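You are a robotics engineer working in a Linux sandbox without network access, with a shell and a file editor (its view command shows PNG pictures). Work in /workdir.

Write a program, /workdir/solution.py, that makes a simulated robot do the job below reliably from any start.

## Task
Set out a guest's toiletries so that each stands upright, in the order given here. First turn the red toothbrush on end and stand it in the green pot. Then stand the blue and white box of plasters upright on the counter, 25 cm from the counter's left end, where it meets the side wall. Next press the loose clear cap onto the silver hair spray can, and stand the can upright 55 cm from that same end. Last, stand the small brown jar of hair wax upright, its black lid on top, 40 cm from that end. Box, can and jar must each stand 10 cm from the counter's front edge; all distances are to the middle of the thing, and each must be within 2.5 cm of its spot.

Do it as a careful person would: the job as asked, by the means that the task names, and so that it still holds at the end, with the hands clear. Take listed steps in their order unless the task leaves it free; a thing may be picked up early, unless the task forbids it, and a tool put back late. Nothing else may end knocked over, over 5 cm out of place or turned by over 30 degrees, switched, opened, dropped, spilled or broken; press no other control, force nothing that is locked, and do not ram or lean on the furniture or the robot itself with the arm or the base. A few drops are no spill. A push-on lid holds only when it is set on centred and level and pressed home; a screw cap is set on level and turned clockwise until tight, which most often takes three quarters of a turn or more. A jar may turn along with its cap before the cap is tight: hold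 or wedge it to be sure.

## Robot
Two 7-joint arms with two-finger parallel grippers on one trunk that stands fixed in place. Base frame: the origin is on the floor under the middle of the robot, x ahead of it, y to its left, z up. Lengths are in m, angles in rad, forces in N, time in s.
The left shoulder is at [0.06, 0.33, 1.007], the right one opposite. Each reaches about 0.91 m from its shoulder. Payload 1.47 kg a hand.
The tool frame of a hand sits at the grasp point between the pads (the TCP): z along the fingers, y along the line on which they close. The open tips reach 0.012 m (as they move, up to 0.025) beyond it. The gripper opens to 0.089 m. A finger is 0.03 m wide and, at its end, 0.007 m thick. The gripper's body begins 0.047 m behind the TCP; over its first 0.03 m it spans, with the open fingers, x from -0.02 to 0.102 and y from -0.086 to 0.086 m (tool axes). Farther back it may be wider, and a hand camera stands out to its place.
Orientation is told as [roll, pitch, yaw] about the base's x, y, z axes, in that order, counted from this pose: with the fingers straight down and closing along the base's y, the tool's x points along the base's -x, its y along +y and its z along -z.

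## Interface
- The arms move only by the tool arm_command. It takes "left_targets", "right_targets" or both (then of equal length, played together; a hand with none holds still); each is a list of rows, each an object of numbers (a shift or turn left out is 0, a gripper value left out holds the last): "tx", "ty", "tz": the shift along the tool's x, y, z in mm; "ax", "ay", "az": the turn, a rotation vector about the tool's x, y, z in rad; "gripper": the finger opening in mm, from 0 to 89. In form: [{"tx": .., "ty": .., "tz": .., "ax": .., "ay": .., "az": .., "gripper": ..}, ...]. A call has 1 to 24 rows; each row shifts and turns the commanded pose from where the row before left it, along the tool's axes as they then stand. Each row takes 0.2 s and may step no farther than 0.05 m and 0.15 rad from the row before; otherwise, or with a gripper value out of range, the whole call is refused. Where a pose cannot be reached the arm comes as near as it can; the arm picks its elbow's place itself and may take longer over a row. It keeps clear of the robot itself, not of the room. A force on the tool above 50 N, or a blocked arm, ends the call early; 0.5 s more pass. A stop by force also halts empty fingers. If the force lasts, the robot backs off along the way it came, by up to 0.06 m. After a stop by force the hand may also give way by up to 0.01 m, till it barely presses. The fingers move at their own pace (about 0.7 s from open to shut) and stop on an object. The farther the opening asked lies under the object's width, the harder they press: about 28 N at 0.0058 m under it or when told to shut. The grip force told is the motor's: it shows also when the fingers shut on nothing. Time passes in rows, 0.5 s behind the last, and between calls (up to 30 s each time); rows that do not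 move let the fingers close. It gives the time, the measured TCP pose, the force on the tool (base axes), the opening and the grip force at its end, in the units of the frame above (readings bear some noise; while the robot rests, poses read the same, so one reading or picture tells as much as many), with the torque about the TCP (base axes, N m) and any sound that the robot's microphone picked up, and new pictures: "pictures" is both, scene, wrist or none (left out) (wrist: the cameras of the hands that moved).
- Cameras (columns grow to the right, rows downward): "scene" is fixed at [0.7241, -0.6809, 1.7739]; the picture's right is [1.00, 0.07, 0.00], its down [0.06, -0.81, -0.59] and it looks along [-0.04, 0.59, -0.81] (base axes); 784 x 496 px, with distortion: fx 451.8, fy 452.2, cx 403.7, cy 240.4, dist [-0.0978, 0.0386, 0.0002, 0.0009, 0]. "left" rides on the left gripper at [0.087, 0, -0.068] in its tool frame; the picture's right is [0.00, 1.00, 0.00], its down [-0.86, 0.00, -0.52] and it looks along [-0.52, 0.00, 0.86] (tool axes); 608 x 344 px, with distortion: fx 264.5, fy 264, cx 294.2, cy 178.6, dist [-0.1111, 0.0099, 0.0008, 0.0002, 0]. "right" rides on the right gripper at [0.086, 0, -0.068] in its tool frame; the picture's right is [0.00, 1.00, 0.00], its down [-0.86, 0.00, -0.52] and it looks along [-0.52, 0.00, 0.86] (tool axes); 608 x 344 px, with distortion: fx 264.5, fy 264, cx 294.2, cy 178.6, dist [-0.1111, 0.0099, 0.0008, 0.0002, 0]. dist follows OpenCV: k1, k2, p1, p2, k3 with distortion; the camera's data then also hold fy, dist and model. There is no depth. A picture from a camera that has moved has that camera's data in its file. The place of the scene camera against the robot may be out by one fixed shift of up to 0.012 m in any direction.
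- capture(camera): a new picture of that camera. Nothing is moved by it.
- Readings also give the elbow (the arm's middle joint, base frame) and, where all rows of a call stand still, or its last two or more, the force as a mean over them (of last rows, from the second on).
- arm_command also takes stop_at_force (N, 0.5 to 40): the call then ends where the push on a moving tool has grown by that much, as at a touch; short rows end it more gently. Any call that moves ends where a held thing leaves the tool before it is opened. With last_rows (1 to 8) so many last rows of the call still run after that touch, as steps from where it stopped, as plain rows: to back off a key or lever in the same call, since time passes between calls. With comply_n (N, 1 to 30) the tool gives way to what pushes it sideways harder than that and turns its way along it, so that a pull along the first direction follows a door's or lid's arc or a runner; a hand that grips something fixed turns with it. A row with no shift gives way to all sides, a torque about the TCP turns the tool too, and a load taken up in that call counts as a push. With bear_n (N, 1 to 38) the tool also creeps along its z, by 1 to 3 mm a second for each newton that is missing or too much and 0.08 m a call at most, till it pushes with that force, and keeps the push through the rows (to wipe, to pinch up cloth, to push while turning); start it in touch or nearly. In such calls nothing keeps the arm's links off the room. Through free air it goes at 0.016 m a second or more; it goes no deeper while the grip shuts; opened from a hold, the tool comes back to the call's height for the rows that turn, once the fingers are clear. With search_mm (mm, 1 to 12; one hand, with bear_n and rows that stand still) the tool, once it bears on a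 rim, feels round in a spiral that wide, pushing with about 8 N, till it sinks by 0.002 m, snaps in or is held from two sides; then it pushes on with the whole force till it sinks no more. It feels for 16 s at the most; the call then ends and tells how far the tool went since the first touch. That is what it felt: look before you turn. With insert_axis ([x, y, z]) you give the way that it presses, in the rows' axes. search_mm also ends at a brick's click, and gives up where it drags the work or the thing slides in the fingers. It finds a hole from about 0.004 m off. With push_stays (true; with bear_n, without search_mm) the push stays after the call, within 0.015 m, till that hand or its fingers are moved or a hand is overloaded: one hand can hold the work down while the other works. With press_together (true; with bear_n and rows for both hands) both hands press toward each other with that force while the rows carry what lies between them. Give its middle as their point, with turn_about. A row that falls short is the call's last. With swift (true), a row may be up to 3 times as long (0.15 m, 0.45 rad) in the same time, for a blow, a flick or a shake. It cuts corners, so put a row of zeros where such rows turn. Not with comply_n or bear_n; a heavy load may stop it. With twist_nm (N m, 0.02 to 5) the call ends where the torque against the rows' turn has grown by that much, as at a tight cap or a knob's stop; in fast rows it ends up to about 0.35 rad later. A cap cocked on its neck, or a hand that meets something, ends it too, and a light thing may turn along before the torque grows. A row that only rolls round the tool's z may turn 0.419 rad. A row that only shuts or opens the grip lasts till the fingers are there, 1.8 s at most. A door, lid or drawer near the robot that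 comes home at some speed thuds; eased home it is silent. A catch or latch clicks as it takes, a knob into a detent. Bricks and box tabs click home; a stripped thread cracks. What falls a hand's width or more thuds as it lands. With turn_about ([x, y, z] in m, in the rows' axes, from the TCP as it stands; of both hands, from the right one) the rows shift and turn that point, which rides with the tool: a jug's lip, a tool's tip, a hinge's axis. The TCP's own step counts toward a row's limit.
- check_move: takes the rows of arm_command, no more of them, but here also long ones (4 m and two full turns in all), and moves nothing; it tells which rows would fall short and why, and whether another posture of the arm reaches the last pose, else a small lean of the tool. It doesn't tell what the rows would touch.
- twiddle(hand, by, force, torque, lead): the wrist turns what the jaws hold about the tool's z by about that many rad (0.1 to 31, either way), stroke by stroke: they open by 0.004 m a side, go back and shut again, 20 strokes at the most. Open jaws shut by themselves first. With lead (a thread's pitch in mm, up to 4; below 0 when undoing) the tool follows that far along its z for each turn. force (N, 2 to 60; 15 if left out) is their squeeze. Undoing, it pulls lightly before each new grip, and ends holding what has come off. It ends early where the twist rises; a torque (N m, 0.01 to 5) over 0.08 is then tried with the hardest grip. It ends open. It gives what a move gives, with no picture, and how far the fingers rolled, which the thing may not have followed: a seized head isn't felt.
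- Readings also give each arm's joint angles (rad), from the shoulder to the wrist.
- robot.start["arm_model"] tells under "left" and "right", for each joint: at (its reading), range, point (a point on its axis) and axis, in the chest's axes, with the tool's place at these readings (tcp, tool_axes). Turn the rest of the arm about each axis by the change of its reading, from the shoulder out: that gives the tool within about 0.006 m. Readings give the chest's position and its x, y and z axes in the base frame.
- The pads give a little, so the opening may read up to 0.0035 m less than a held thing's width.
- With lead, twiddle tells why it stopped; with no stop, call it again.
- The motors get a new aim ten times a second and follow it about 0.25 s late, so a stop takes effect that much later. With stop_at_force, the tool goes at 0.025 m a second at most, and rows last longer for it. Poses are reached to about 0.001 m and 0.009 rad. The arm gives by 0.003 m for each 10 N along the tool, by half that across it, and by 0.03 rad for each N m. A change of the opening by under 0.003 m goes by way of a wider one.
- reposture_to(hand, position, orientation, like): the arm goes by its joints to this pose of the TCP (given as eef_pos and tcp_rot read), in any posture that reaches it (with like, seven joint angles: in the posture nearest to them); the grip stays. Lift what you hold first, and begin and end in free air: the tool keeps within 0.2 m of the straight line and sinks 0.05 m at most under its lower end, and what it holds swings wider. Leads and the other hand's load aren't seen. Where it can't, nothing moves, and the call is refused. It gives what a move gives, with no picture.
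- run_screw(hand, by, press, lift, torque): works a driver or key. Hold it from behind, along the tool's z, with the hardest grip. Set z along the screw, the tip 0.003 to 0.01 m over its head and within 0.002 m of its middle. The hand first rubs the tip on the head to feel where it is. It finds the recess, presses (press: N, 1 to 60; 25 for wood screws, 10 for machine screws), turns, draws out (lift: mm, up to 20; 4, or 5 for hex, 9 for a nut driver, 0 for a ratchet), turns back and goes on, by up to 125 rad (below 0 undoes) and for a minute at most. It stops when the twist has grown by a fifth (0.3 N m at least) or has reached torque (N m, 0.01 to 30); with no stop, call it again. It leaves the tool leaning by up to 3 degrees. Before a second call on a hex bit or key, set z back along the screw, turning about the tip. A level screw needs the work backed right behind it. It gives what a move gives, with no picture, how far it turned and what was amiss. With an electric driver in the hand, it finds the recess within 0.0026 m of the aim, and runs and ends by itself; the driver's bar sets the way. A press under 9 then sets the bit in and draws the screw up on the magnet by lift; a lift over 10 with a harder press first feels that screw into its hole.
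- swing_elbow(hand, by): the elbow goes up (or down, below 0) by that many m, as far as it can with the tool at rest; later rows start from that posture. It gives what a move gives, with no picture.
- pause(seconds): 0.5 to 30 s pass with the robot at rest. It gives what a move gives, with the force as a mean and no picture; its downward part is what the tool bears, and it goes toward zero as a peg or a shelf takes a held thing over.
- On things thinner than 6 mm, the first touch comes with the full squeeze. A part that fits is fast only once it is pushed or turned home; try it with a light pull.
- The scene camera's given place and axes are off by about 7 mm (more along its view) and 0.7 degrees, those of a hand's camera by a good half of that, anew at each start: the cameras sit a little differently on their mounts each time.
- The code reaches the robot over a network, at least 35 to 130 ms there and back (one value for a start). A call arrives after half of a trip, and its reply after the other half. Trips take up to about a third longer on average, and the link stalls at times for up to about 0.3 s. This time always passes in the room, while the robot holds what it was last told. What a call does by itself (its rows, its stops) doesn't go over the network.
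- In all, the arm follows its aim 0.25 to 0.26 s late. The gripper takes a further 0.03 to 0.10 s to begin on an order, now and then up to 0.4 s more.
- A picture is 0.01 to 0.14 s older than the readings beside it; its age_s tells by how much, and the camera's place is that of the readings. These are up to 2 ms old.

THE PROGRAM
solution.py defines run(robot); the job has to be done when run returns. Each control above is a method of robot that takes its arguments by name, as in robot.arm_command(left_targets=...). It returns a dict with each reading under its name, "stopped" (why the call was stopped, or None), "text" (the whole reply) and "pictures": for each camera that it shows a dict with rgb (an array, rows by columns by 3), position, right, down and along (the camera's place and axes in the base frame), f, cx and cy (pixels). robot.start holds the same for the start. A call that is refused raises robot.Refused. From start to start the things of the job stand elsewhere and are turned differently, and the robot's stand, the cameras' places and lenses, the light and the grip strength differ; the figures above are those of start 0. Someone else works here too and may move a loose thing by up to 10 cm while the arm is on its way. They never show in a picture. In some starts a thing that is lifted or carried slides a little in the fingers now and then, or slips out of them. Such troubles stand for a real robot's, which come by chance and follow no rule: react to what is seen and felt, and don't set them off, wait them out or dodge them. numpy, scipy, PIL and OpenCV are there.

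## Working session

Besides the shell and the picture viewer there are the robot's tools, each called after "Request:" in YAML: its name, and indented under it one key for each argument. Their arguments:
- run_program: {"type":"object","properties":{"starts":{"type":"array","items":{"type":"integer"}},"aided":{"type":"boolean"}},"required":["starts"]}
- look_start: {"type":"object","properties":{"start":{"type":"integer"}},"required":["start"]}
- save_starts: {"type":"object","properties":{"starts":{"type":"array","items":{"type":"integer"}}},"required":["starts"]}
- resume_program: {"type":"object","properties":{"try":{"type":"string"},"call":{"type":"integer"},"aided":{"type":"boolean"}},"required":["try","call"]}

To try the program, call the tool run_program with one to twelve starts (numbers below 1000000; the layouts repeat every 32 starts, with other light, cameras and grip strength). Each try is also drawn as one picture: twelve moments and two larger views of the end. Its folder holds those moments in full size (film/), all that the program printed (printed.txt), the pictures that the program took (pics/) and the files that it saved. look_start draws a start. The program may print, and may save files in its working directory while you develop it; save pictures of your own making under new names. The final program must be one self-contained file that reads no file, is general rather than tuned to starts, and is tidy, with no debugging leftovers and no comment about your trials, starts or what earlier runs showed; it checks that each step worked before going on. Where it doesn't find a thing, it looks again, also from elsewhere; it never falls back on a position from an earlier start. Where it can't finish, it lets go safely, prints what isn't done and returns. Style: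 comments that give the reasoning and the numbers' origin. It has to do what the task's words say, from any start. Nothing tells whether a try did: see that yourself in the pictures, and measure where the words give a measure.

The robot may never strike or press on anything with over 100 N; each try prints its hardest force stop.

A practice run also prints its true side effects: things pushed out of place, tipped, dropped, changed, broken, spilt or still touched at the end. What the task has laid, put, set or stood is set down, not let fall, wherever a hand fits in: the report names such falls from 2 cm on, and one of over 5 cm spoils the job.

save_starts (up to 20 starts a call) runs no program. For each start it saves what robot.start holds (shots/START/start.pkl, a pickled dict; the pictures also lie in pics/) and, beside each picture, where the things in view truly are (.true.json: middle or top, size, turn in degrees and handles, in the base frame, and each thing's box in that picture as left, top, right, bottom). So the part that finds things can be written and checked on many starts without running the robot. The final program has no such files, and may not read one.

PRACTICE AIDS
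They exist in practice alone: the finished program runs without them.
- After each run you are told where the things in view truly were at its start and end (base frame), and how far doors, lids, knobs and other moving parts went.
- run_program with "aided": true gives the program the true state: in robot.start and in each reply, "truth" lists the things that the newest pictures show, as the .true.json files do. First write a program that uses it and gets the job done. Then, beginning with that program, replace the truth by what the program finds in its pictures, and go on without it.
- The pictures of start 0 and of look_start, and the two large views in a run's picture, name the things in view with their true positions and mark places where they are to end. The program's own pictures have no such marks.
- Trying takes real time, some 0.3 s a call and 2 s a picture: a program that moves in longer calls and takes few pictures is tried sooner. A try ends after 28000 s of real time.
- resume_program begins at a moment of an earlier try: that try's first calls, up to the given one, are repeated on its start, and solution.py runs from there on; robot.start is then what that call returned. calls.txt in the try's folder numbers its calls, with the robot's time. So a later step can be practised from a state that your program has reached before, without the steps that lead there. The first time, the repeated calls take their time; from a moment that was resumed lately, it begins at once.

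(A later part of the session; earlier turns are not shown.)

View /workdir/dev/m1.png

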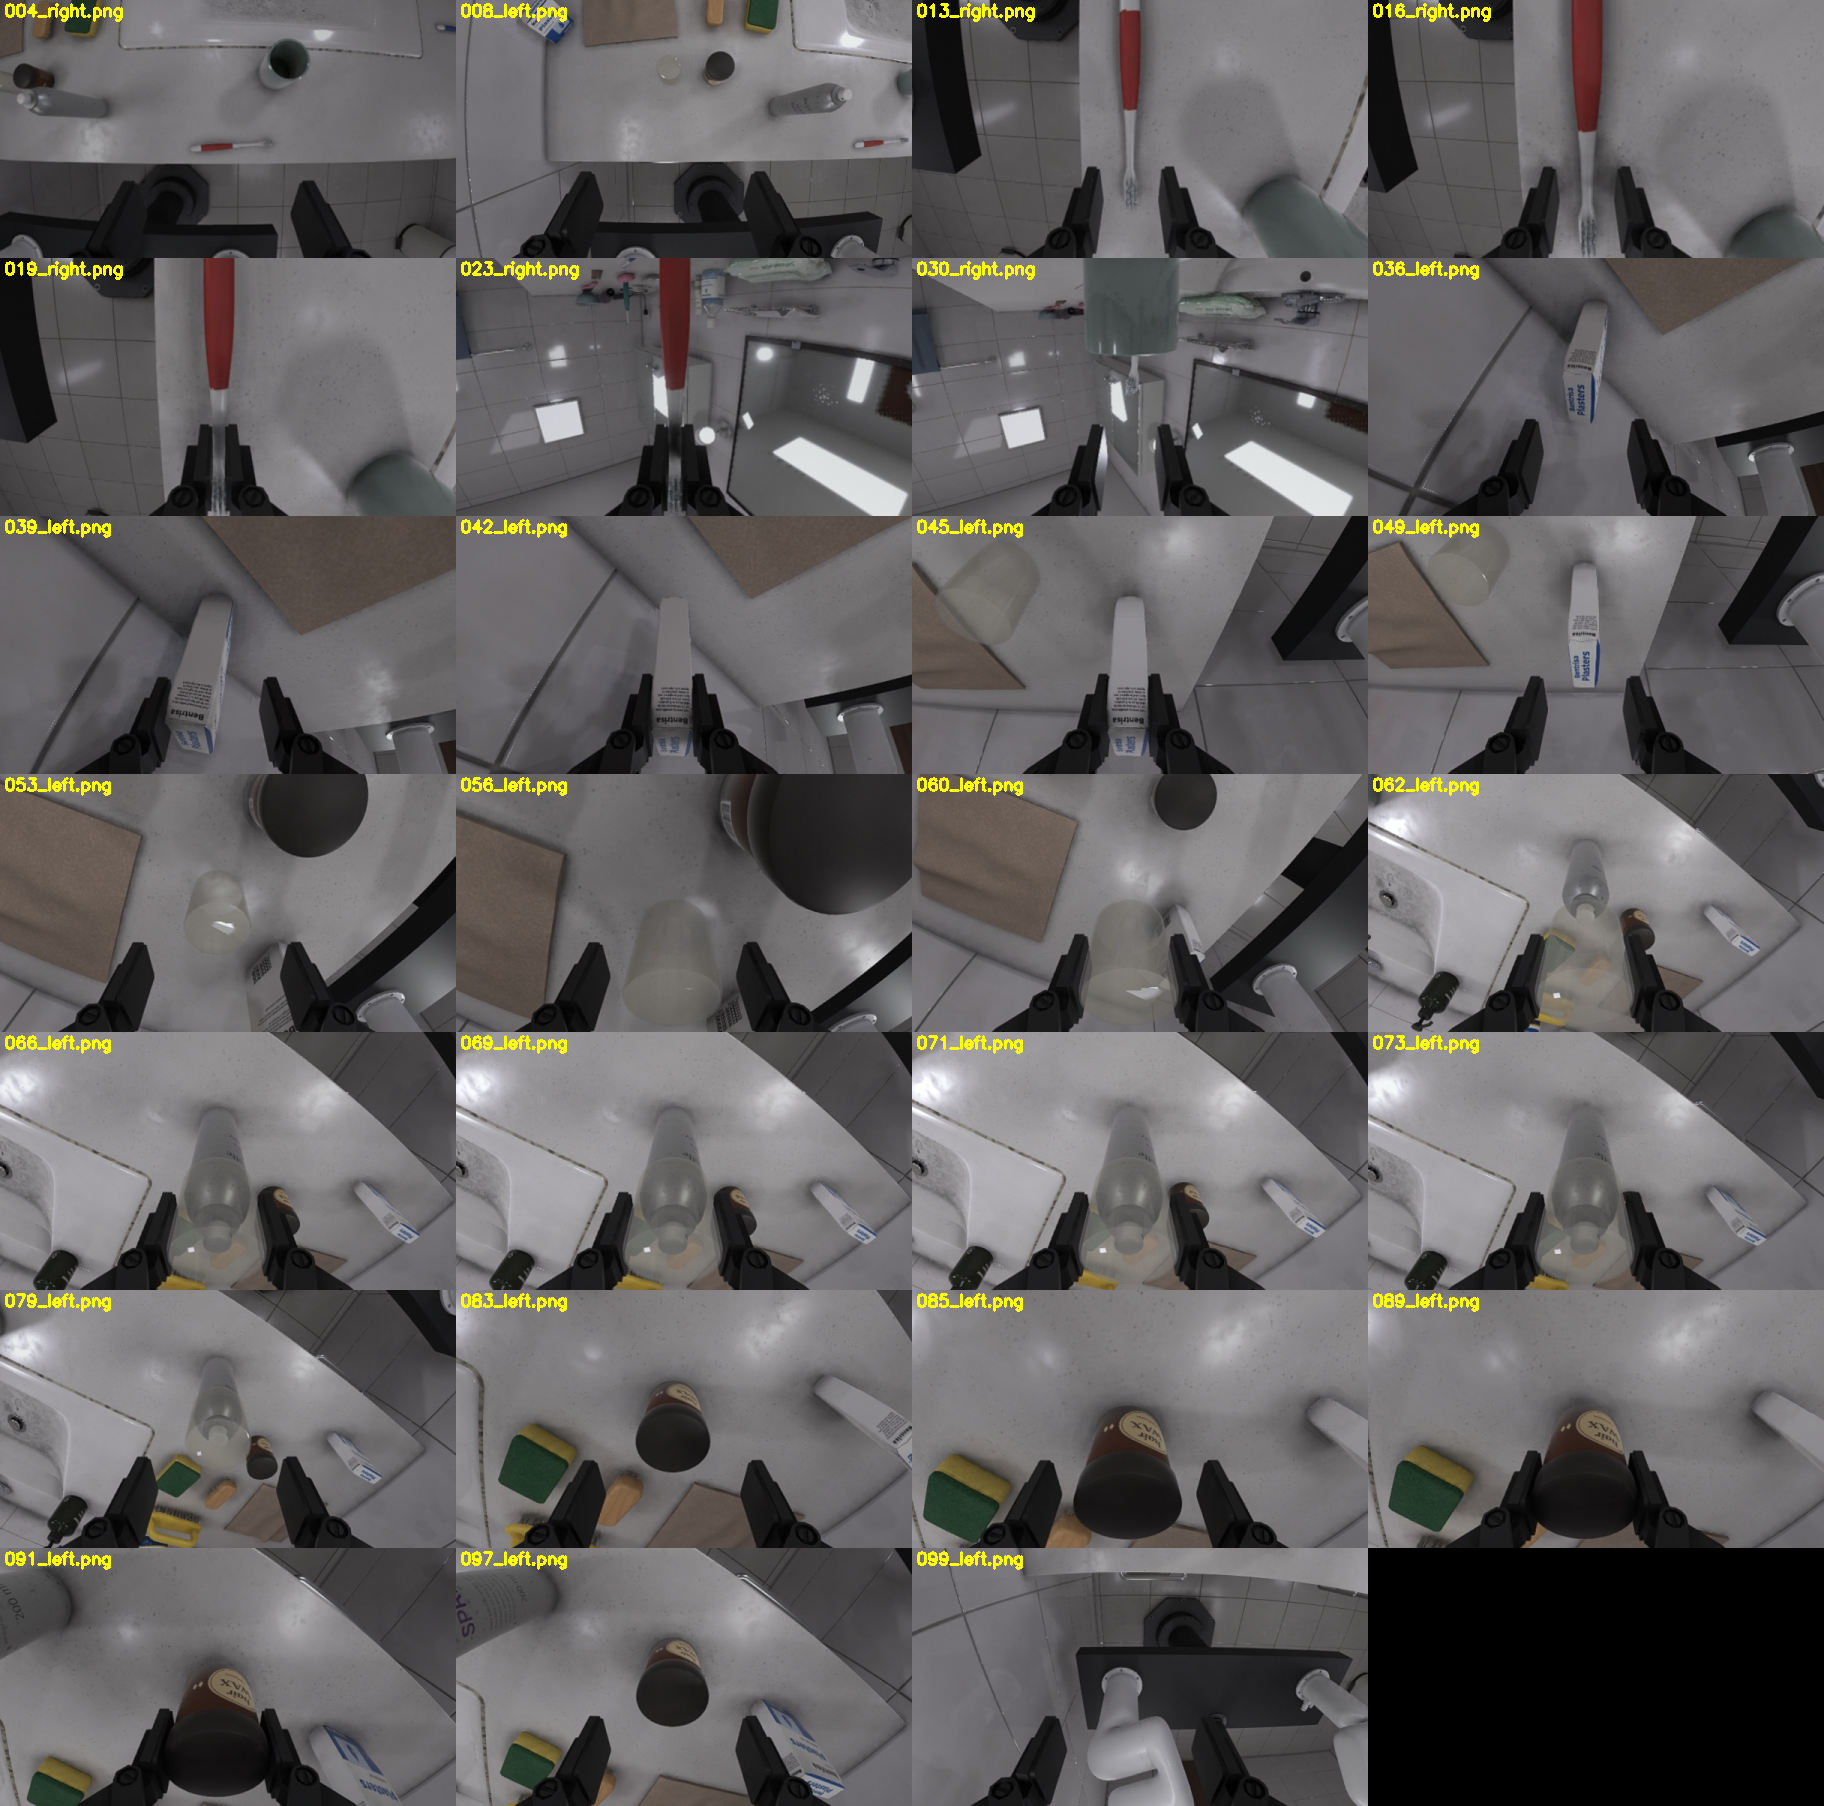

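```bash
cd /workdir; ls; ls dev dev/parts; cat dev/parts/10_geometry.py dev/parts/20_arm.py
```

```text
dev
pics
runs
shots
solution.py
start0
dev:
chan.py
dry.py
geo.py
kin_test.py
lib0.py
lib1.py
lib2.py
m1.png
m2.png
m3.png
mont.py
parts
summ.py

dev/parts:
10_geometry.py
20_arm.py
30_plan.py
50_job_aided.py
"""Set out a guest's toiletries: toothbrush, box of plasters, hair spray, hair wax."""
from dataclasses import dataclass, replace
from itertools import product

import cv2
import numpy as np
from scipy.spatial.transform import Rotation

# ---------------------------------------------------------------------------
# The job and the things (metres, radians, newtons; base frame)
# ---------------------------------------------------------------------------

FROM_EDGE = 0.10                                       # from the task
FROM_WALL = {"box": 0.25, "can": 0.55, "jar": 0.40}    # from the task
COUNTER_Z = 0.816                                      # height of the counter top
UP = np.array([0.0, 0.0, 1.0])

# Half sizes along each thing's own axes; its z points up when it stands as it should.
HALF = {
    "brush": (0.007, 0.007, 0.095),
    "pot": (0.039, 0.039, 0.050),
    "box": (0.036, 0.013, 0.0525),
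    "can": (0.023, 0.023, 0.1025),      # with the spray button
    "capped": (0.026, 0.026, 0.1055),   # the can with its cap on
    "cap": (0.026, 0.026, 0.030),
    "jar": (0.028, 0.028, 0.036),       # with the lid
}
POT_FLOOR = 0.006     # thickness of the pot's bottom
CAP_SEAT = 0.151      # height of the cap's rim over the can's foot once it is home


def unit(v):
    return v / np.maximum(np.linalg.norm(v, axis=-1, keepdims=True), 1e-12)


def wrap(angle):
    return (angle + np.pi) % (2 * np.pi) - np.pi


def turn(axis, angle):
    """Rotation matrices about the x (0), y (1) or z (2) axis, for any shape of angle."""
    angle = np.asarray(angle, float)
    i, j = (axis + 1) % 3, (axis + 2) % 3
    out = np.zeros(angle.shape + (3, 3))
    out[..., axis, axis] = 1
    out[..., i, i] = out[..., j, j] = np.cos(angle)
    out[..., j, i] = np.sin(angle)
    out[..., i, j] = -np.sin(angle)
    return out


def apply(rot, v):
    return (rot @ np.asarray(v, float)[..., None])[..., 0]


def transposed(rot):
    return np.swapaxes(rot, -1, -2)


# A hand's pose is [x, y, z, heading, tilt, roll]. With the fingers straight down, the
# heading is the side on which the camera rides. A tilt swings the fingers toward the
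# heading and leaves the closing line level; a roll leans the hand along that line.
X, Y, Z, HEADING, TILT, ROLL = range(6)


def tool_axes(pose):
    pose = np.asarray(pose, float)
    return (turn(2, pose[..., HEADING]) @ turn(0, pose[..., ROLL]) @ turn(1, -pose[..., TILT])
            @ np.diag([1.0, -1.0, -1.0]))


def pose_from(position, axes, heading_near):
    """The inverse of tool_axes; of the equal headings, the one nearest to heading_near."""
    heading, roll, pitch = Rotation.from_matrix(axes @ np.diag([1.0, -1.0, -1.0])).as_euler("ZXY")
    return np.r_[position, heading_near + wrap(heading - heading_near), -pitch, roll]


def raised(pose, by):
    return pose + np.multiply.outer(by, [0, 0, 1, 0, 0, 0])


@dataclass
class Thing:
    """A thing's middle and axes: in the base frame or, while it is held, in the tool's."""
    name: str
    centre: np.ndarray
    axes: np.ndarray

    @property
    def half(self):
        return np.array(HALF[self.name])

    @property
    def up(self):
        return self.axes[:, 2]

    @property
    def upright(self):
        return self.up[2] > 0.95

    def moved(self, position, axes):
        return replace(self, centre=position + axes @ self.centre, axes=axes @ self.axes)

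    def seen_from(self, position, axes):
        return replace(self, centre=axes.T @ (self.centre - position), axes=axes.T @ self.axes)

    def depth(self):
        """How far the lowest point lies under the middle."""
        down = np.abs(self.axes[2])
        if self.name == "box":
            return down @ self.half
        return np.hypot(down[0], down[1]) * self.half[0] + down[2] * self.half[2]

    def distance(self, points):
        """Signed distance of points (3, ...) from the thing, taken as a block or a cylinder."""
        local = np.tensordot(self.axes.T.astype(points.dtype), points, 1)
        x, y, z = (np.abs(row - shift) for row, shift in zip(local, (self.centre @ self.axes).tolist()))
        a, b, c = HALF[self.name]
        if self.name == "box":
            return block_distance(block_distance(x - a, y - b), z - c)
        return block_distance(np.sqrt(x * x + y * y) - a, z - c)

    def balls(self):
        """Balls (x, y, z, radius) that fill the thing, for the clearance while it is carried."""
        a, radius, c = self.half
        along = np.linspace(-1, 1, int(c / 0.015) + 2) * (c - radius)
        across = np.linspace(-1, 1, 4) * (a - radius) if self.name == "box" else [0.0]
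        balls = [(x, 0, z, radius) for x in across for z in along]
        if self.name == "box":
            balls += [(x * a, y * radius, z * c, 0) for x, y, z in product((-1, 1), repeat=3)]
        else:
            balls += [(radius * np.cos(k), radius * np.sin(k), z, 0)
                      for k in np.arange(6) * np.pi / 3 for z in (-c, c)]
        balls = np.array(balls)
        return np.c_[self.centre + balls[:, :3] @ self.axes.T, balls[:, 3]]


def block_distance(a, b):
    """Signed distance from a corner, given how far points lie outside its two faces."""
    return np.where((a > 0) & (b > 0), np.sqrt(a * a + b * b), np.maximum(a, b))


def standing(name, xy, yaw=0.0):
    return Thing(name, np.r_[xy[0], xy[1], COUNTER_Z + HALF[name][2]], turn(2, yaw))


@dataclass
class Counter:
    """The front left corner of the counter top and the way its depth runs."""
    corner: np.ndarray
    yaw: float

    def place(self, from_edge, from_wall):
        return self.corner + turn(2, self.yaw)[:2, :2] @ [from_edge, -from_wall]

    def measure(self, points):
        """Distances of points (2 or 3, ...) from the front edge and from the side wall."""
        x, y = points[0] - float(self.corner[0]), points[1] - float(self.corner[1])
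        cos, sin = float(np.cos(self.yaw)), float(np.sin(self.yaw))
        return cos * x + sin * y, sin * x - cos * y

    def top_distance(self, points):
        """Distance from the top; the margin of 0.03 in front takes in the cupboard handles."""
        from_edge, _ = self.measure(points)
        return block_distance(-0.03 - from_edge, points[2] - COUNTER_Z)

    def room_distance(self, points):
        """Distance from the side wall and from the rows of other things at the back."""
        from_edge, from_wall = self.measure(points)
        height = points[2] - COUNTER_Z
        nearest = from_wall
        # Begins at (from the edge), height: sponge and nail brush; scrubbing brush;
        # bottles, soap and tap; the back wall.
        for begins, top in ((0.315, 0.04), (0.46, 0.10), (0.52, 0.32), (0.62, 2.0)):
            nearest = np.minimum(nearest, block_distance(begins - from_edge, height - top))
        return nearest


# ---------------------------------------------------------------------------
# The arms: a model to plan with, and the means to move
# ---------------------------------------------------------------------------

OPEN = 0.089
FINGER_HALF_WIDTH = 0.015
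FINGER_BALLS = 16       # the first so many balls of hand_balls are the fingers


def tip_reach(gap):
    """How far the tips reach beyond the TCP; they move on an arc as the fingers shut."""
    return np.interp(gap, [0.0, 0.04, 0.065, OPEN], [0.0245, 0.024, 0.020, 0.012])


def hand_balls(gap):
    """Balls (x, y, z, radius) in the tool frame that cover the hand, measured on the gripper."""
    tip, inner = tip_reach(gap), gap / 2
    knuckle_y, knuckle_z = 0.054 + 0.36 * gap, -0.056 - (0.024 - tip)
    balls = [(x, s * (inner + r), tip - back, r) for s in (-1, 1) for x in (-0.009, 0.009)
             for back, r in ((0.004, 0.005), (0.017, 0.0075), (0.030, 0.0075), (0.043, 0.0075))]
    for s in (-1, 1):
        balls += [(0, s * (knuckle_y - 0.009), knuckle_z, 0.011),
                  (0, s * (knuckle_y + inner) / 2, (knuckle_z + tip - 0.045) / 2, 0.011),
                  (-0.010, s * 0.040, -0.060, 0.014), (0.018, s * 0.040, -0.060, 0.014),
                  (0.004, s * 0.024, -0.076, 0.029), (0, s * 0.018, -0.108, 0.035),
                  (0, s * 0.016, -0.136, 0.038)]
    balls += [(0, 0, z, 0.044) for z in (-0.17, -0.21, -0.25)]
    balls += [(0.093, 0, -0.080, 0.022), (0.060, 0, -0.108, 0.012)]   # the camera and its strut
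    balls += [(-0.038, 0, -0.100, 0.027)]                             # the block opposite it
    return np.array(balls)


class Arm:
    """Kinematics from robot.start["arm_model"], for many postures at once."""

    # The links as balls: between which joints, how far along, radius (with the motor housings).
    LINKS = ((3, 3, 0.0, 0.105), (3, 5, 0.3, 0.075), (3, 5, 0.55, 0.065), (3, 5, 0.8, 0.065),
             (5, 5, 0.0, 0.080), (5, 6, 0.4, 0.055))

    def __init__(self, model, chest_position, chest_axes):
        chest = np.array(chest_axes).T
        self.zero = np.array(model["at"])
        self.limits = np.array(model["range"])
        self.points = np.array(model["point"] + [model["tcp"]]) @ chest.T + chest_position
        self.axes = unit(np.array(model["axis"]) @ chest.T)
        self.tool = chest @ np.array(model["tool_axes"]).T
        self.skew = np.array([np.cross(np.eye(3), axis) for axis in self.axes])

    def forward(self, joints):
        """Joint points followed by the TCP, joint axes, and the tool's axes."""
        rot = np.broadcast_to(np.eye(3), (len(joints), 3, 3))
        points, axes = [np.broadcast_to(self.points[0], (len(joints), 3))], []
        for i, skew in enumerate(self.skew):
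            angle = (joints[:, i] - self.zero[i])[:, None, None]
            axes.append(rot @ self.axes[i])
            rot = rot @ (np.eye(3) + np.sin(angle) * skew + (1 - np.cos(angle)) * (skew @ skew))
            points.append(points[-1] + rot @ (self.points[i + 1] - self.points[i]))
        return np.stack(points, 1), np.stack(axes, 1), rot @ self.tool

    def link_balls(self, points):
        centres = [points[..., a, :] * (1 - u) + points[..., b, :] * u for a, b, u, _ in self.LINKS]
        return np.stack(centres, -2), np.array([link[3] for link in self.LINKS])

    def follow(self, joints, paths):
        """Postures along paths of poses. The robot takes the least joint motion at each step,
        and so does this. Returns postures, joint points and the miss at each step."""
        joints = np.broadcast_to(joints, (len(paths), 7))
        postures, all_points, misses = [], [], []
        points, axes, rot = self.forward(joints)
        for poses in np.swapaxes(paths, 0, 1):
            wanted = tool_axes(poses)
            for last in (False, False, True):
                off = wanted @ transposed(rot)
                error = np.c_[poses[:, :3] - points[:, 7],
                              (off - transposed(off))[:, [2, 0, 1], [1, 2, 0]] / 2]
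                if last:
                    break
                jac = np.concatenate([np.cross(axes, points[:, 7:] - points[:, :7]), axes], 2)
                gram = transposed(jac) @ jac + 1e-5 * np.eye(6)
                joints = joints + np.clip((jac @ np.linalg.solve(gram, error[..., None]))[..., 0], -0.5, 0.5)
                points, axes, rot = self.forward(joints)
            postures.append(joints)
            all_points.append(points)
            misses.append(np.linalg.norm(error * [1, 1, 1, 0.2, 0.2, 0.2], axis=1))
        return np.stack(postures, 1), np.stack(all_points, 1), np.stack(misses, 1)


def subdivide(routes, step, angle):
    """Poses along routes (..., waypoints, 6), in steps no longer than step and angle."""
    pieces = [routes[..., :1, :]]
    for k in range(routes.shape[-2] - 1):
        begin, leg = routes[..., k:k + 1, :], routes[..., k + 1:k + 2, :] - routes[..., k:k + 1, :]
        # The three angles' axes are at right angles or nearly so.
        count = max(np.linalg.norm(leg[..., :3], axis=-1).max() / step,
                    np.linalg.norm(leg[..., 3:], axis=-1).max() / angle)
        count = int(np.ceil(count - 1e-6))
        pieces.append(begin + leg * (np.arange(1, count + 1) / max(count, 1))[:, None])
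    return np.concatenate(pieces, -2)


class Hand:
    """One arm of the robot, moved through poses."""

    def __init__(self, robot, side, readings):
        self.robot, self.side, self.readings = robot, side, readings
        self.arm = Arm(robot.start["arm_model"][side], readings["chest position"], readings["chest axes"])
        self.shoulder = self.arm.points[0]
        self.pose = pose_from(*self.measured(), np.pi)   # the commanded pose, which rows build on
        self.held = None
        self.sounds = ""

    def read(self, what):
        return np.array(self.readings[f"{self.side}_{what}"])

    def measured(self):
        """Position and axes of the tool as read."""
        axes = Rotation.from_euler("xyz", self.read("tcp_rot")).as_matrix() @ np.diag([-1.0, 1.0, -1.0])
        return self.read("eef_pos"), axes

    @property
    def joints(self):
        return self.read("joint angles")

    @property
    def gap(self):
        return float(self.read("finger_gap"))

    def take(self, reply):
        self.readings.update(reply)
        self.sounds += " ".join(line for line in reply["text"].splitlines() if line.startswith("heard"))
        return reply

    def command(self, rows, **options):
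        return self.take(self.robot.arm_command(**{f"{self.side}_targets": rows}, **options))

    def move(self, route, step=0.04, angle=0.13, **options):
        """Go through the route's poses. Returns why the robot stopped early, or None."""
        route = np.vstack([self.pose, route])
        path = subdivide(route, step, angle)
        if len(path) == 1:
            return None
        # The arm comes to rest the nearer to its aim the shorter the last rows are.
        if np.linalg.norm(path[-1, :3] - path[-2, :3]) > 0.004:
            path = np.vstack([path[:-1], path[-2] + np.outer([0.6, 0.87, 0.97, 1], path[-1] - path[-2])])
        axes = tool_axes(path)
        shifts = apply(transposed(axes[:-1]), np.diff(path[:, :3], axis=0)) * 1000
        turns = Rotation.from_matrix(transposed(axes[:-1]) @ axes[1:]).as_rotvec()
        rows = [dict(zip(("tx", "ty", "tz", "ax", "ay", "az"), row)) for row in np.c_[shifts, turns].tolist()]
        for first in range(0, len(rows), 24):
            stopped = self.command(rows[first:first + 24], **options)["stopped"]
            self.pose = path[min(first + 24, len(rows))]
            position, axes = self.measured()
            astray = (np.linalg.norm(position - self.pose[:3]) > 0.012
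                      or Rotation.from_matrix(axes.T @ tool_axes(self.pose)).magnitude() > 0.06)
            if stopped or astray:
                # The commanded pose is then as far along as the tool got.
                nearest = path[np.argmin(np.linalg.norm(path[:, :3] - position, axis=1))]
                kept_axes = np.allclose(route[:, 3:], route[0, 3:]) and stopped
                self.pose = (np.r_[position, nearest[3:]] if kept_axes
                             else pose_from(position, axes, nearest[HEADING]))
                return stopped or "the arm fell short"
        return None

    def feel(self, pose, force, step=0.004):
        """Go slowly toward a pose until the tool meets something. True if it did."""
        stopped = self.move([pose], step, stop_at_force=force)
        return stopped is not None and "force" in stopped

    def grip(self, gap):
        self.command([{"gripper": float(np.clip(gap, 0, OPEN)) * 1000}])

    def mean_force(self, seconds=1.0):
        return np.array(self.take(self.robot.pause(seconds=seconds))[f"{self.side}_mean force"])
```

```bash
cd /workdir; cat dev/parts/30_plan.py
```

```text
# ---------------------------------------------------------------------------
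# Planning: many candidate routes are costed at once and the cheapest is taken
# ---------------------------------------------------------------------------

LEAST_CLEARANCE = 0.004     # twice what the calibrated cameras err by
EASY_CLEARANCE = 0.035      # more room than this earns nothing
LIFT = 0.015                # a thing rides this high over the counter, so a slip does little harm
HOVER = 0.03                # the tips wait this high over a thing for the last look
HEADINGS = np.radians(np.arange(-180, 180, 15))


def carried_points(poses, balls):
    """Centres (3, ball, ...) of balls given in the tool frame, at any shape of poses."""
    axes = np.moveaxis(tool_axes(poses), (-1, -2), (0, 1)).astype(np.float32)
    points = np.swapaxes(np.tensordot(balls[:, :3].astype(np.float32), axes, 1), 0, 1)
    return points + np.moveaxis(poses[..., :3], -1, 0)[:, None].astype(np.float32)


def least(distances, radii):
    """The least clearance of any ball, from the distances (ball, ...) of their centres."""
    return (distances - radii.astype(np.float32).reshape((-1,) + (1,) * (distances.ndim - 1))).min(0)


class Scene:
    """What a hand has to keep clear of. Its fingers may come close to the things in near."""

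    def __init__(self, counter, things, other, near=()):
        self.counter, self.things, self.near = counter, list(things), near
        position, axes = other.measured()
        links, radii = other.arm.link_balls(other.arm.forward(other.joints[None])[0][0])
        self.other = (np.vstack([links, position - 0.06 * axes[:, 2], position - 0.17 * axes[:, 2]]),
                      np.r_[radii, 0.12, 0.08])

    def hand_clearance(self, poses, gap):
        balls = hand_balls(gap)
        points = carried_points(poses, balls)
        room = self.counter.room_distance(points)
        # The fingers' height over the counter is set by the grasp itself.
        body = points[:, FINGER_BALLS:]
        close = self.counter.top_distance(body)
        for thing in self.things:
            if thing.name in self.near:
                close = np.minimum(close, thing.distance(body) + 0.01)
            else:
                room = np.minimum(room, thing.distance(points))
        return np.minimum(least(room, balls[:, 3]), least(close, balls[FINGER_BALLS:, 3]))

    def load_clearance(self, poses, held):
        """The held thing's distance from other things, and its height over the counter."""
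        balls = held.balls()
        points = carried_points(poses, balls)
        room = self.counter.room_distance(points)
        for thing in self.things:
            room = np.minimum(room, thing.distance(points))
        return least(room, balls[:, 3]), least(points[2], balls[:, 3]) - COUNTER_Z

    def arm_clearance(self, arm, joint_points):
        centres, radii = arm.link_balls(joint_points)
        points = np.moveaxis(centres, (-1, -2), (0, 1))
        room = np.minimum(self.counter.room_distance(points), self.counter.top_distance(points))
        for thing in self.things:
            room = np.minimum(room, thing.distance(points))
        room = least(room, radii)
        # Toward the other arm, the hand counts as two more balls.
        points = np.concatenate([points, np.moveaxis(joint_points[..., 6:, :], (-1, -2), (0, 1))], 1)
        for centre, radius in zip(*self.other):
            apart = np.sqrt(sum((row - c) ** 2 for row, c in zip(points, centre))) - radius
            room = np.minimum(room, least(apart, np.r_[radii, 0.08, 0.08]))
        return room


def tightness(clearance, begins_tight=True):
    """Cost of the clearances along paths. A path that begins too tight may not get tighter."""
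    needed = np.minimum(LEAST_CLEARANCE, clearance[..., :1] - 0.002) if begins_tight else LEAST_CLEARANCE
    lack = np.clip(1 - clearance / EASY_CLEARANCE, 0, None) ** 2
    return np.where((clearance < needed).any(-1), np.inf, 3 * lack.max(-1) + 3 * lack.mean(-1))


def shape_cost(scene, routes, gap, held=None):
    """Cost of routes for the hand and its load alone: room, length and, if laden, height."""
    paths = subdivide(routes, 0.025, 0.25)
    legs = np.diff(routes, axis=1)
    cost = np.linalg.norm(legs[..., :3], axis=-1).sum(1) + 0.1 * np.abs(legs[..., 3:]).sum((1, 2))
    cost += tightness(scene.hand_clearance(paths, gap))
    if held is not None:
        room, height = scene.load_clearance(paths, held)
        from_edge, _ = scene.counter.measure(carried_points(paths, held.centre[None])[:, 0])
        too_low = height < np.minimum(0.006, np.minimum(height[:, :1], height[:, -1:]) - 0.002)
        cost += tightness(room) + 6 * height.mean(1) + 30 * np.clip(0.06 - from_edge, 0, None).mean(1)
        cost[too_low.any(1)] = np.inf
    return cost


def arm_cost(scene, arm, joints, routes):
    """Cost of routes for the arm: reach, joint limits and room. Also the postures at their ends."""
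    postures, points, misses = arm.follow(joints, subdivide(routes, 0.04, 0.2))
    # The robot swings its elbow about once a joint nears its end, so 0.12 rad are kept in hand.
    spare = np.minimum(postures - arm.limits[:, 0], arm.limits[:, 1] - postures)
    spare[..., 3] = np.minimum(spare[..., 3], postures[..., 3] - 0.43)   # joint 4 is stretched out at 0.4
    spare = spare.min(-1)
    jumps = np.abs(np.diff(postures, axis=1, prepend=postures[:, :1])).max((1, 2))
    cost = tightness(scene.arm_clearance(arm, points)) + 3 * np.clip(0.5 - spare[:, -1], 0, None) + jumps
    bad = (misses.max(1) > 0.004) | (jumps > 0.6) | (spare < np.minimum(0.12, spare[:, :1] - 0.02)).any(1)
    return np.where(bad, np.inf, cost), postures[:, -1]


def rank_routes(scene, hand, joints, routes, cost, gap, held=None, tails=None):
    """Feasible routes as (cost, index, end posture), cheapest first. The arm must also
    manage the tails, which are further waypoints where the load meets its support."""
    order = np.argsort(cost)
    order = order[np.isfinite(cost[order])]
    ranked = []
    for first in range(0, len(order), 200):
        batch = order[first:first + 200]
        total = cost[batch] + shape_cost(scene, routes[batch], gap, held)
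        batch, total = batch[np.isfinite(total)], total[np.isfinite(total)]
        if len(batch):
            whole = routes[batch] if tails is None else np.concatenate([routes[batch], tails[batch]], 1)
            extra, ends = arm_cost(scene, hand.arm, joints, whole)
            ranked += [entry for entry in zip(total + extra, batch, ends) if np.isfinite(entry[0])]
        # Costs only add up, so candidates that are dear from the outset cannot win any more.
        if ranked and (first >= 600 or cost[order[first:first + 201][-1]] > min(r[0] for r in ranked) - 1.0):
            break
    return sorted(ranked, key=lambda entry: entry[0])


def unwound(hand, joints, pose, goals):
    """The goals with their headings turned by whole turns to keep joint 7 within its range."""
    def bearing(p):
        return np.arctan2(p[..., Y] - hand.shoulder[1], p[..., X] - hand.shoulder[0])
    # Joint 7 reads about the heading counted from the arm's bearing; the arms are mirror images.
    now = joints[6] * (1 if hand.side == "left" else -1)
    now += wrap(pose[HEADING] - bearing(pose) - now)
    goals = goals.copy()
    goals[:, HEADING] = (pose[HEADING] + wrap(goals[:, HEADING] - bearing(goals)) - now
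                         + bearing(goals) - bearing(pose))
    return goals


def arches(pose, goals, heights):
    """Routes from a pose to each goal that rise to a height, cross over and sink.
    Returns them with the index of each one's goal."""
    routes, index = [], []
    for height in heights:
        rise, cross = np.tile(pose, (len(goals), 1)), goals.copy()
        rise[:, Z] = np.maximum(pose[Z], height)
        cross[:, Z] = np.maximum(goals[:, Z], height)
        routes.append(np.stack([np.tile(pose, (len(goals), 1)), rise, cross, goals], 1))
        index.append(np.arange(len(goals)))
    return np.concatenate(routes), np.concatenate(index)


def plan_travel(scene, hand, goals, cost, gap, tails=None):
    """Ways for an empty hand to any of the goals: (cost, goal's index, route, end posture)."""
    wound = unwound(hand, hand.joints, hand.pose, goals)
    # Straight; over the low things; over the can and the standing brush; high.
    routes, index = arches(hand.pose, wound, COUNTER_Z + np.array([0, 0.16, 0.255, 0.32]))
    if tails is not None:
        tails = (tails + (wound - goals)[:, None])[index]
    ranked = rank_routes(scene, hand, hand.joints, routes, cost[index], gap, tails=tails)
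    return [(total, index[i], routes[i], end) for total, i, end in ranked]


def plan_carry(scene, hand, joints, pose, held, gap, ends, cost, rise, near=()):
    """The best way to carry a held thing to rise above any of the end poses, or None.
    Returns (cost, route, end pose). On the way down the fingers may come close to near."""
    ends = unwound(hand, joints, pose, ends)
    descent = subdivide(np.stack([raised(ends, rise), ends], 1), 0.02, 1)
    scene.near, kept = near, scene.near
    cost = cost + tightness(scene.hand_clearance(descent, min(gap + 0.025, OPEN)), begins_tight=False)
    scene.near = kept
    best = np.argsort(cost)[:24]
    best = best[np.isfinite(cost[best])]
    if not len(best):
        return None
    ends, cost = ends[best], cost[best]
    goals = raised(ends, rise)
    lifted = raised(pose, max(0.0, LIFT - scene.load_clearance(pose, held)[1]))
    routes, index = [], []
    way = goals[:, :2] - pose[:2]
    sideways = unit(way) @ [[0, 1], [-1, 0]]
    # The middle waypoint lies part of the way along, perhaps to one side; the thing gets
    # there at the height of the lift or higher, and with none or all of its turning done.
    for along, aside, extra in product((0.0, 0.5), (0, -0.06, 0.06, -0.13, 0.13), (0, 0.04, 0.08, 0.13, 0.23)):
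        for climb_first, turned in ((True, 0.5), (False, 0.0), (False, 1.0)):
            if climb_first and not extra or along == 0 and aside == 0 and not climb_first and not turned:
                continue
            first = np.tile(raised(lifted, extra * climb_first), (len(goals), 1))
            middle = lifted + turned * (goals - lifted)
            middle[:, :2] = pose[:2] + along * way + aside * sideways
            middle[:, Z] = lifted[Z] + extra
            last = goals.copy()
            last[:, Z] = np.maximum(goals[:, Z], middle[:, Z])
            routes.append(np.stack([np.tile(pose, (len(goals), 1)), first, middle, last, goals], 1))
            index.append(np.c_[np.arange(len(goals)), np.full(len(goals), 6 * abs(aside) + 6 * extra)])
    routes, (index, detour) = np.concatenate(routes), np.concatenate(index).T
    index = index.astype(int)
    ranked = rank_routes(scene, hand, joints, routes, cost[index] + detour, gap, held, ends[index, None])
    if not ranked:
        return None
    total, i, _ = ranked[0]
    return total, routes[i], ends[index[i]]


def holding_poses(held, centre, up_lean=0.0, headings=HEADINGS):
    """Poses, one for each heading, that hold a thing upright with its middle at centre."""
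    # At tilt t the vertical is (sin t, 0, -cos t) in the tool frame.
    poses = np.zeros((len(headings), 6))
    poses[:, HEADING] = headings
    poses[:, TILT] = np.arctan2(held.up[0], -held.up[2]) + up_lean
    poses[:, :3] = centre - tool_axes(poses) @ held.centre
    return poses


@dataclass
class Grasp:
    pose: np.ndarray
    width: float      # of the thing between the pads
    held: Thing       # the thing in the tool frame once the fingers are shut
    cost: float


def lowest_tip(tilt, gap):
    """How far the lowest corner of the fingers lies under the TCP."""
    return tip_reach(gap) * np.cos(tilt) + FINGER_HALF_WIDTH * np.abs(np.sin(tilt))


def grasps_of(thing):
    """Ways to take hold of a thing, standing or lying."""
    found = []

    def add(point, heading, tilt, width, cost, roll=0.0, gripped=thing):
        pose = np.r_[point, heading, tilt, roll]
        # The tips stay 2 mm off the counter.
        pose[Z] = max(pose[Z], COUNTER_Z + 0.002 + lowest_tip(tilt, width))
        found.append(Grasp(pose, width, gripped.seen_from(pose[:3], tool_axes(pose)), cost))

    top = thing.centre + thing.depth() * UP
    if abs(thing.up[2]) < 0.7:
        # Lying: the fingers lean toward its foot, so they still point down once it stands.
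        along = np.arctan2(thing.up[1], thing.up[0])
        width = 2 * thing.half[0 if abs(thing.axes[2, 0]) < 0.7 else 1]
        # The brush is held by the neck, which stays above the pot's rim.
        offset = {"brush": 0.038, "box": 0.02, "can": 0.0, "capped": 0.0}.get(thing.name, 0.005)
        point = thing.centre + offset * thing.up
        for lean in np.radians([0, 10, 20, 30, 40, 50]):
            for heading, tilt in ((along, -lean), (along + np.pi, lean)):
                back = -tool_axes([0, 0, 0, heading, tilt, 0])[:, 2]
                if thing.name == "brush":
                    add(point + 0.02 * back, heading, tilt, 0.006, 6 * (lean - 0.26) ** 2)
                else:
                    add(point + 0.005 * back, heading, tilt, width, 2 * (lean - 0.6) ** 2)
    elif thing.name == "box":
        # Across its thickness. Beside the wall the hand can shift along the box, lean along it,
        # or roll, which tips the box over its lower edge a little as the fingers shut.
        level = thing.axes[:, 0] * [1, 1, 0]
        for flip, tilt, shift, roll in product((0, np.pi), np.radians(np.arange(-40, 41, 10)),
                                               (0, -0.011, 0.011, -0.022, 0.022), np.radians([0, -9, 9])):
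            heading = np.arctan2(level[1], level[0]) + flip
            lean = turn(2, heading) @ turn(0, roll) @ turn(2, -heading)
            hinge = np.r_[thing.centre[:2], COUNTER_Z] - np.sign(roll) * thing.half[1] * turn(2, heading)[:, 1]
            tipped = thing.moved(hinge - lean @ hinge, lean)
            point = hinge + lean @ (top - 0.010 * UP + shift * unit(level) - hinge)
            add(point, heading, tilt, 2 * thing.half[1],
                1.2 * abs(tilt) + 30 * abs(shift) + 8 * abs(roll), roll, tipped)
    else:
        # Round things from any side; the bare can only by its body, well under the button.
        under_top = {"can": 0.085, "jar": 0.012}.get(thing.name, 0.014)
        tilts = [60, 75, 90] if thing.name == "can" else [0, 12, 24, 36, 48]
        for heading, tilt in product(HEADINGS, np.radians(tilts)):
            add(top - under_top * UP, heading, tilt, 2 * thing.half[0], 1.5 * tilt)
    return found
```

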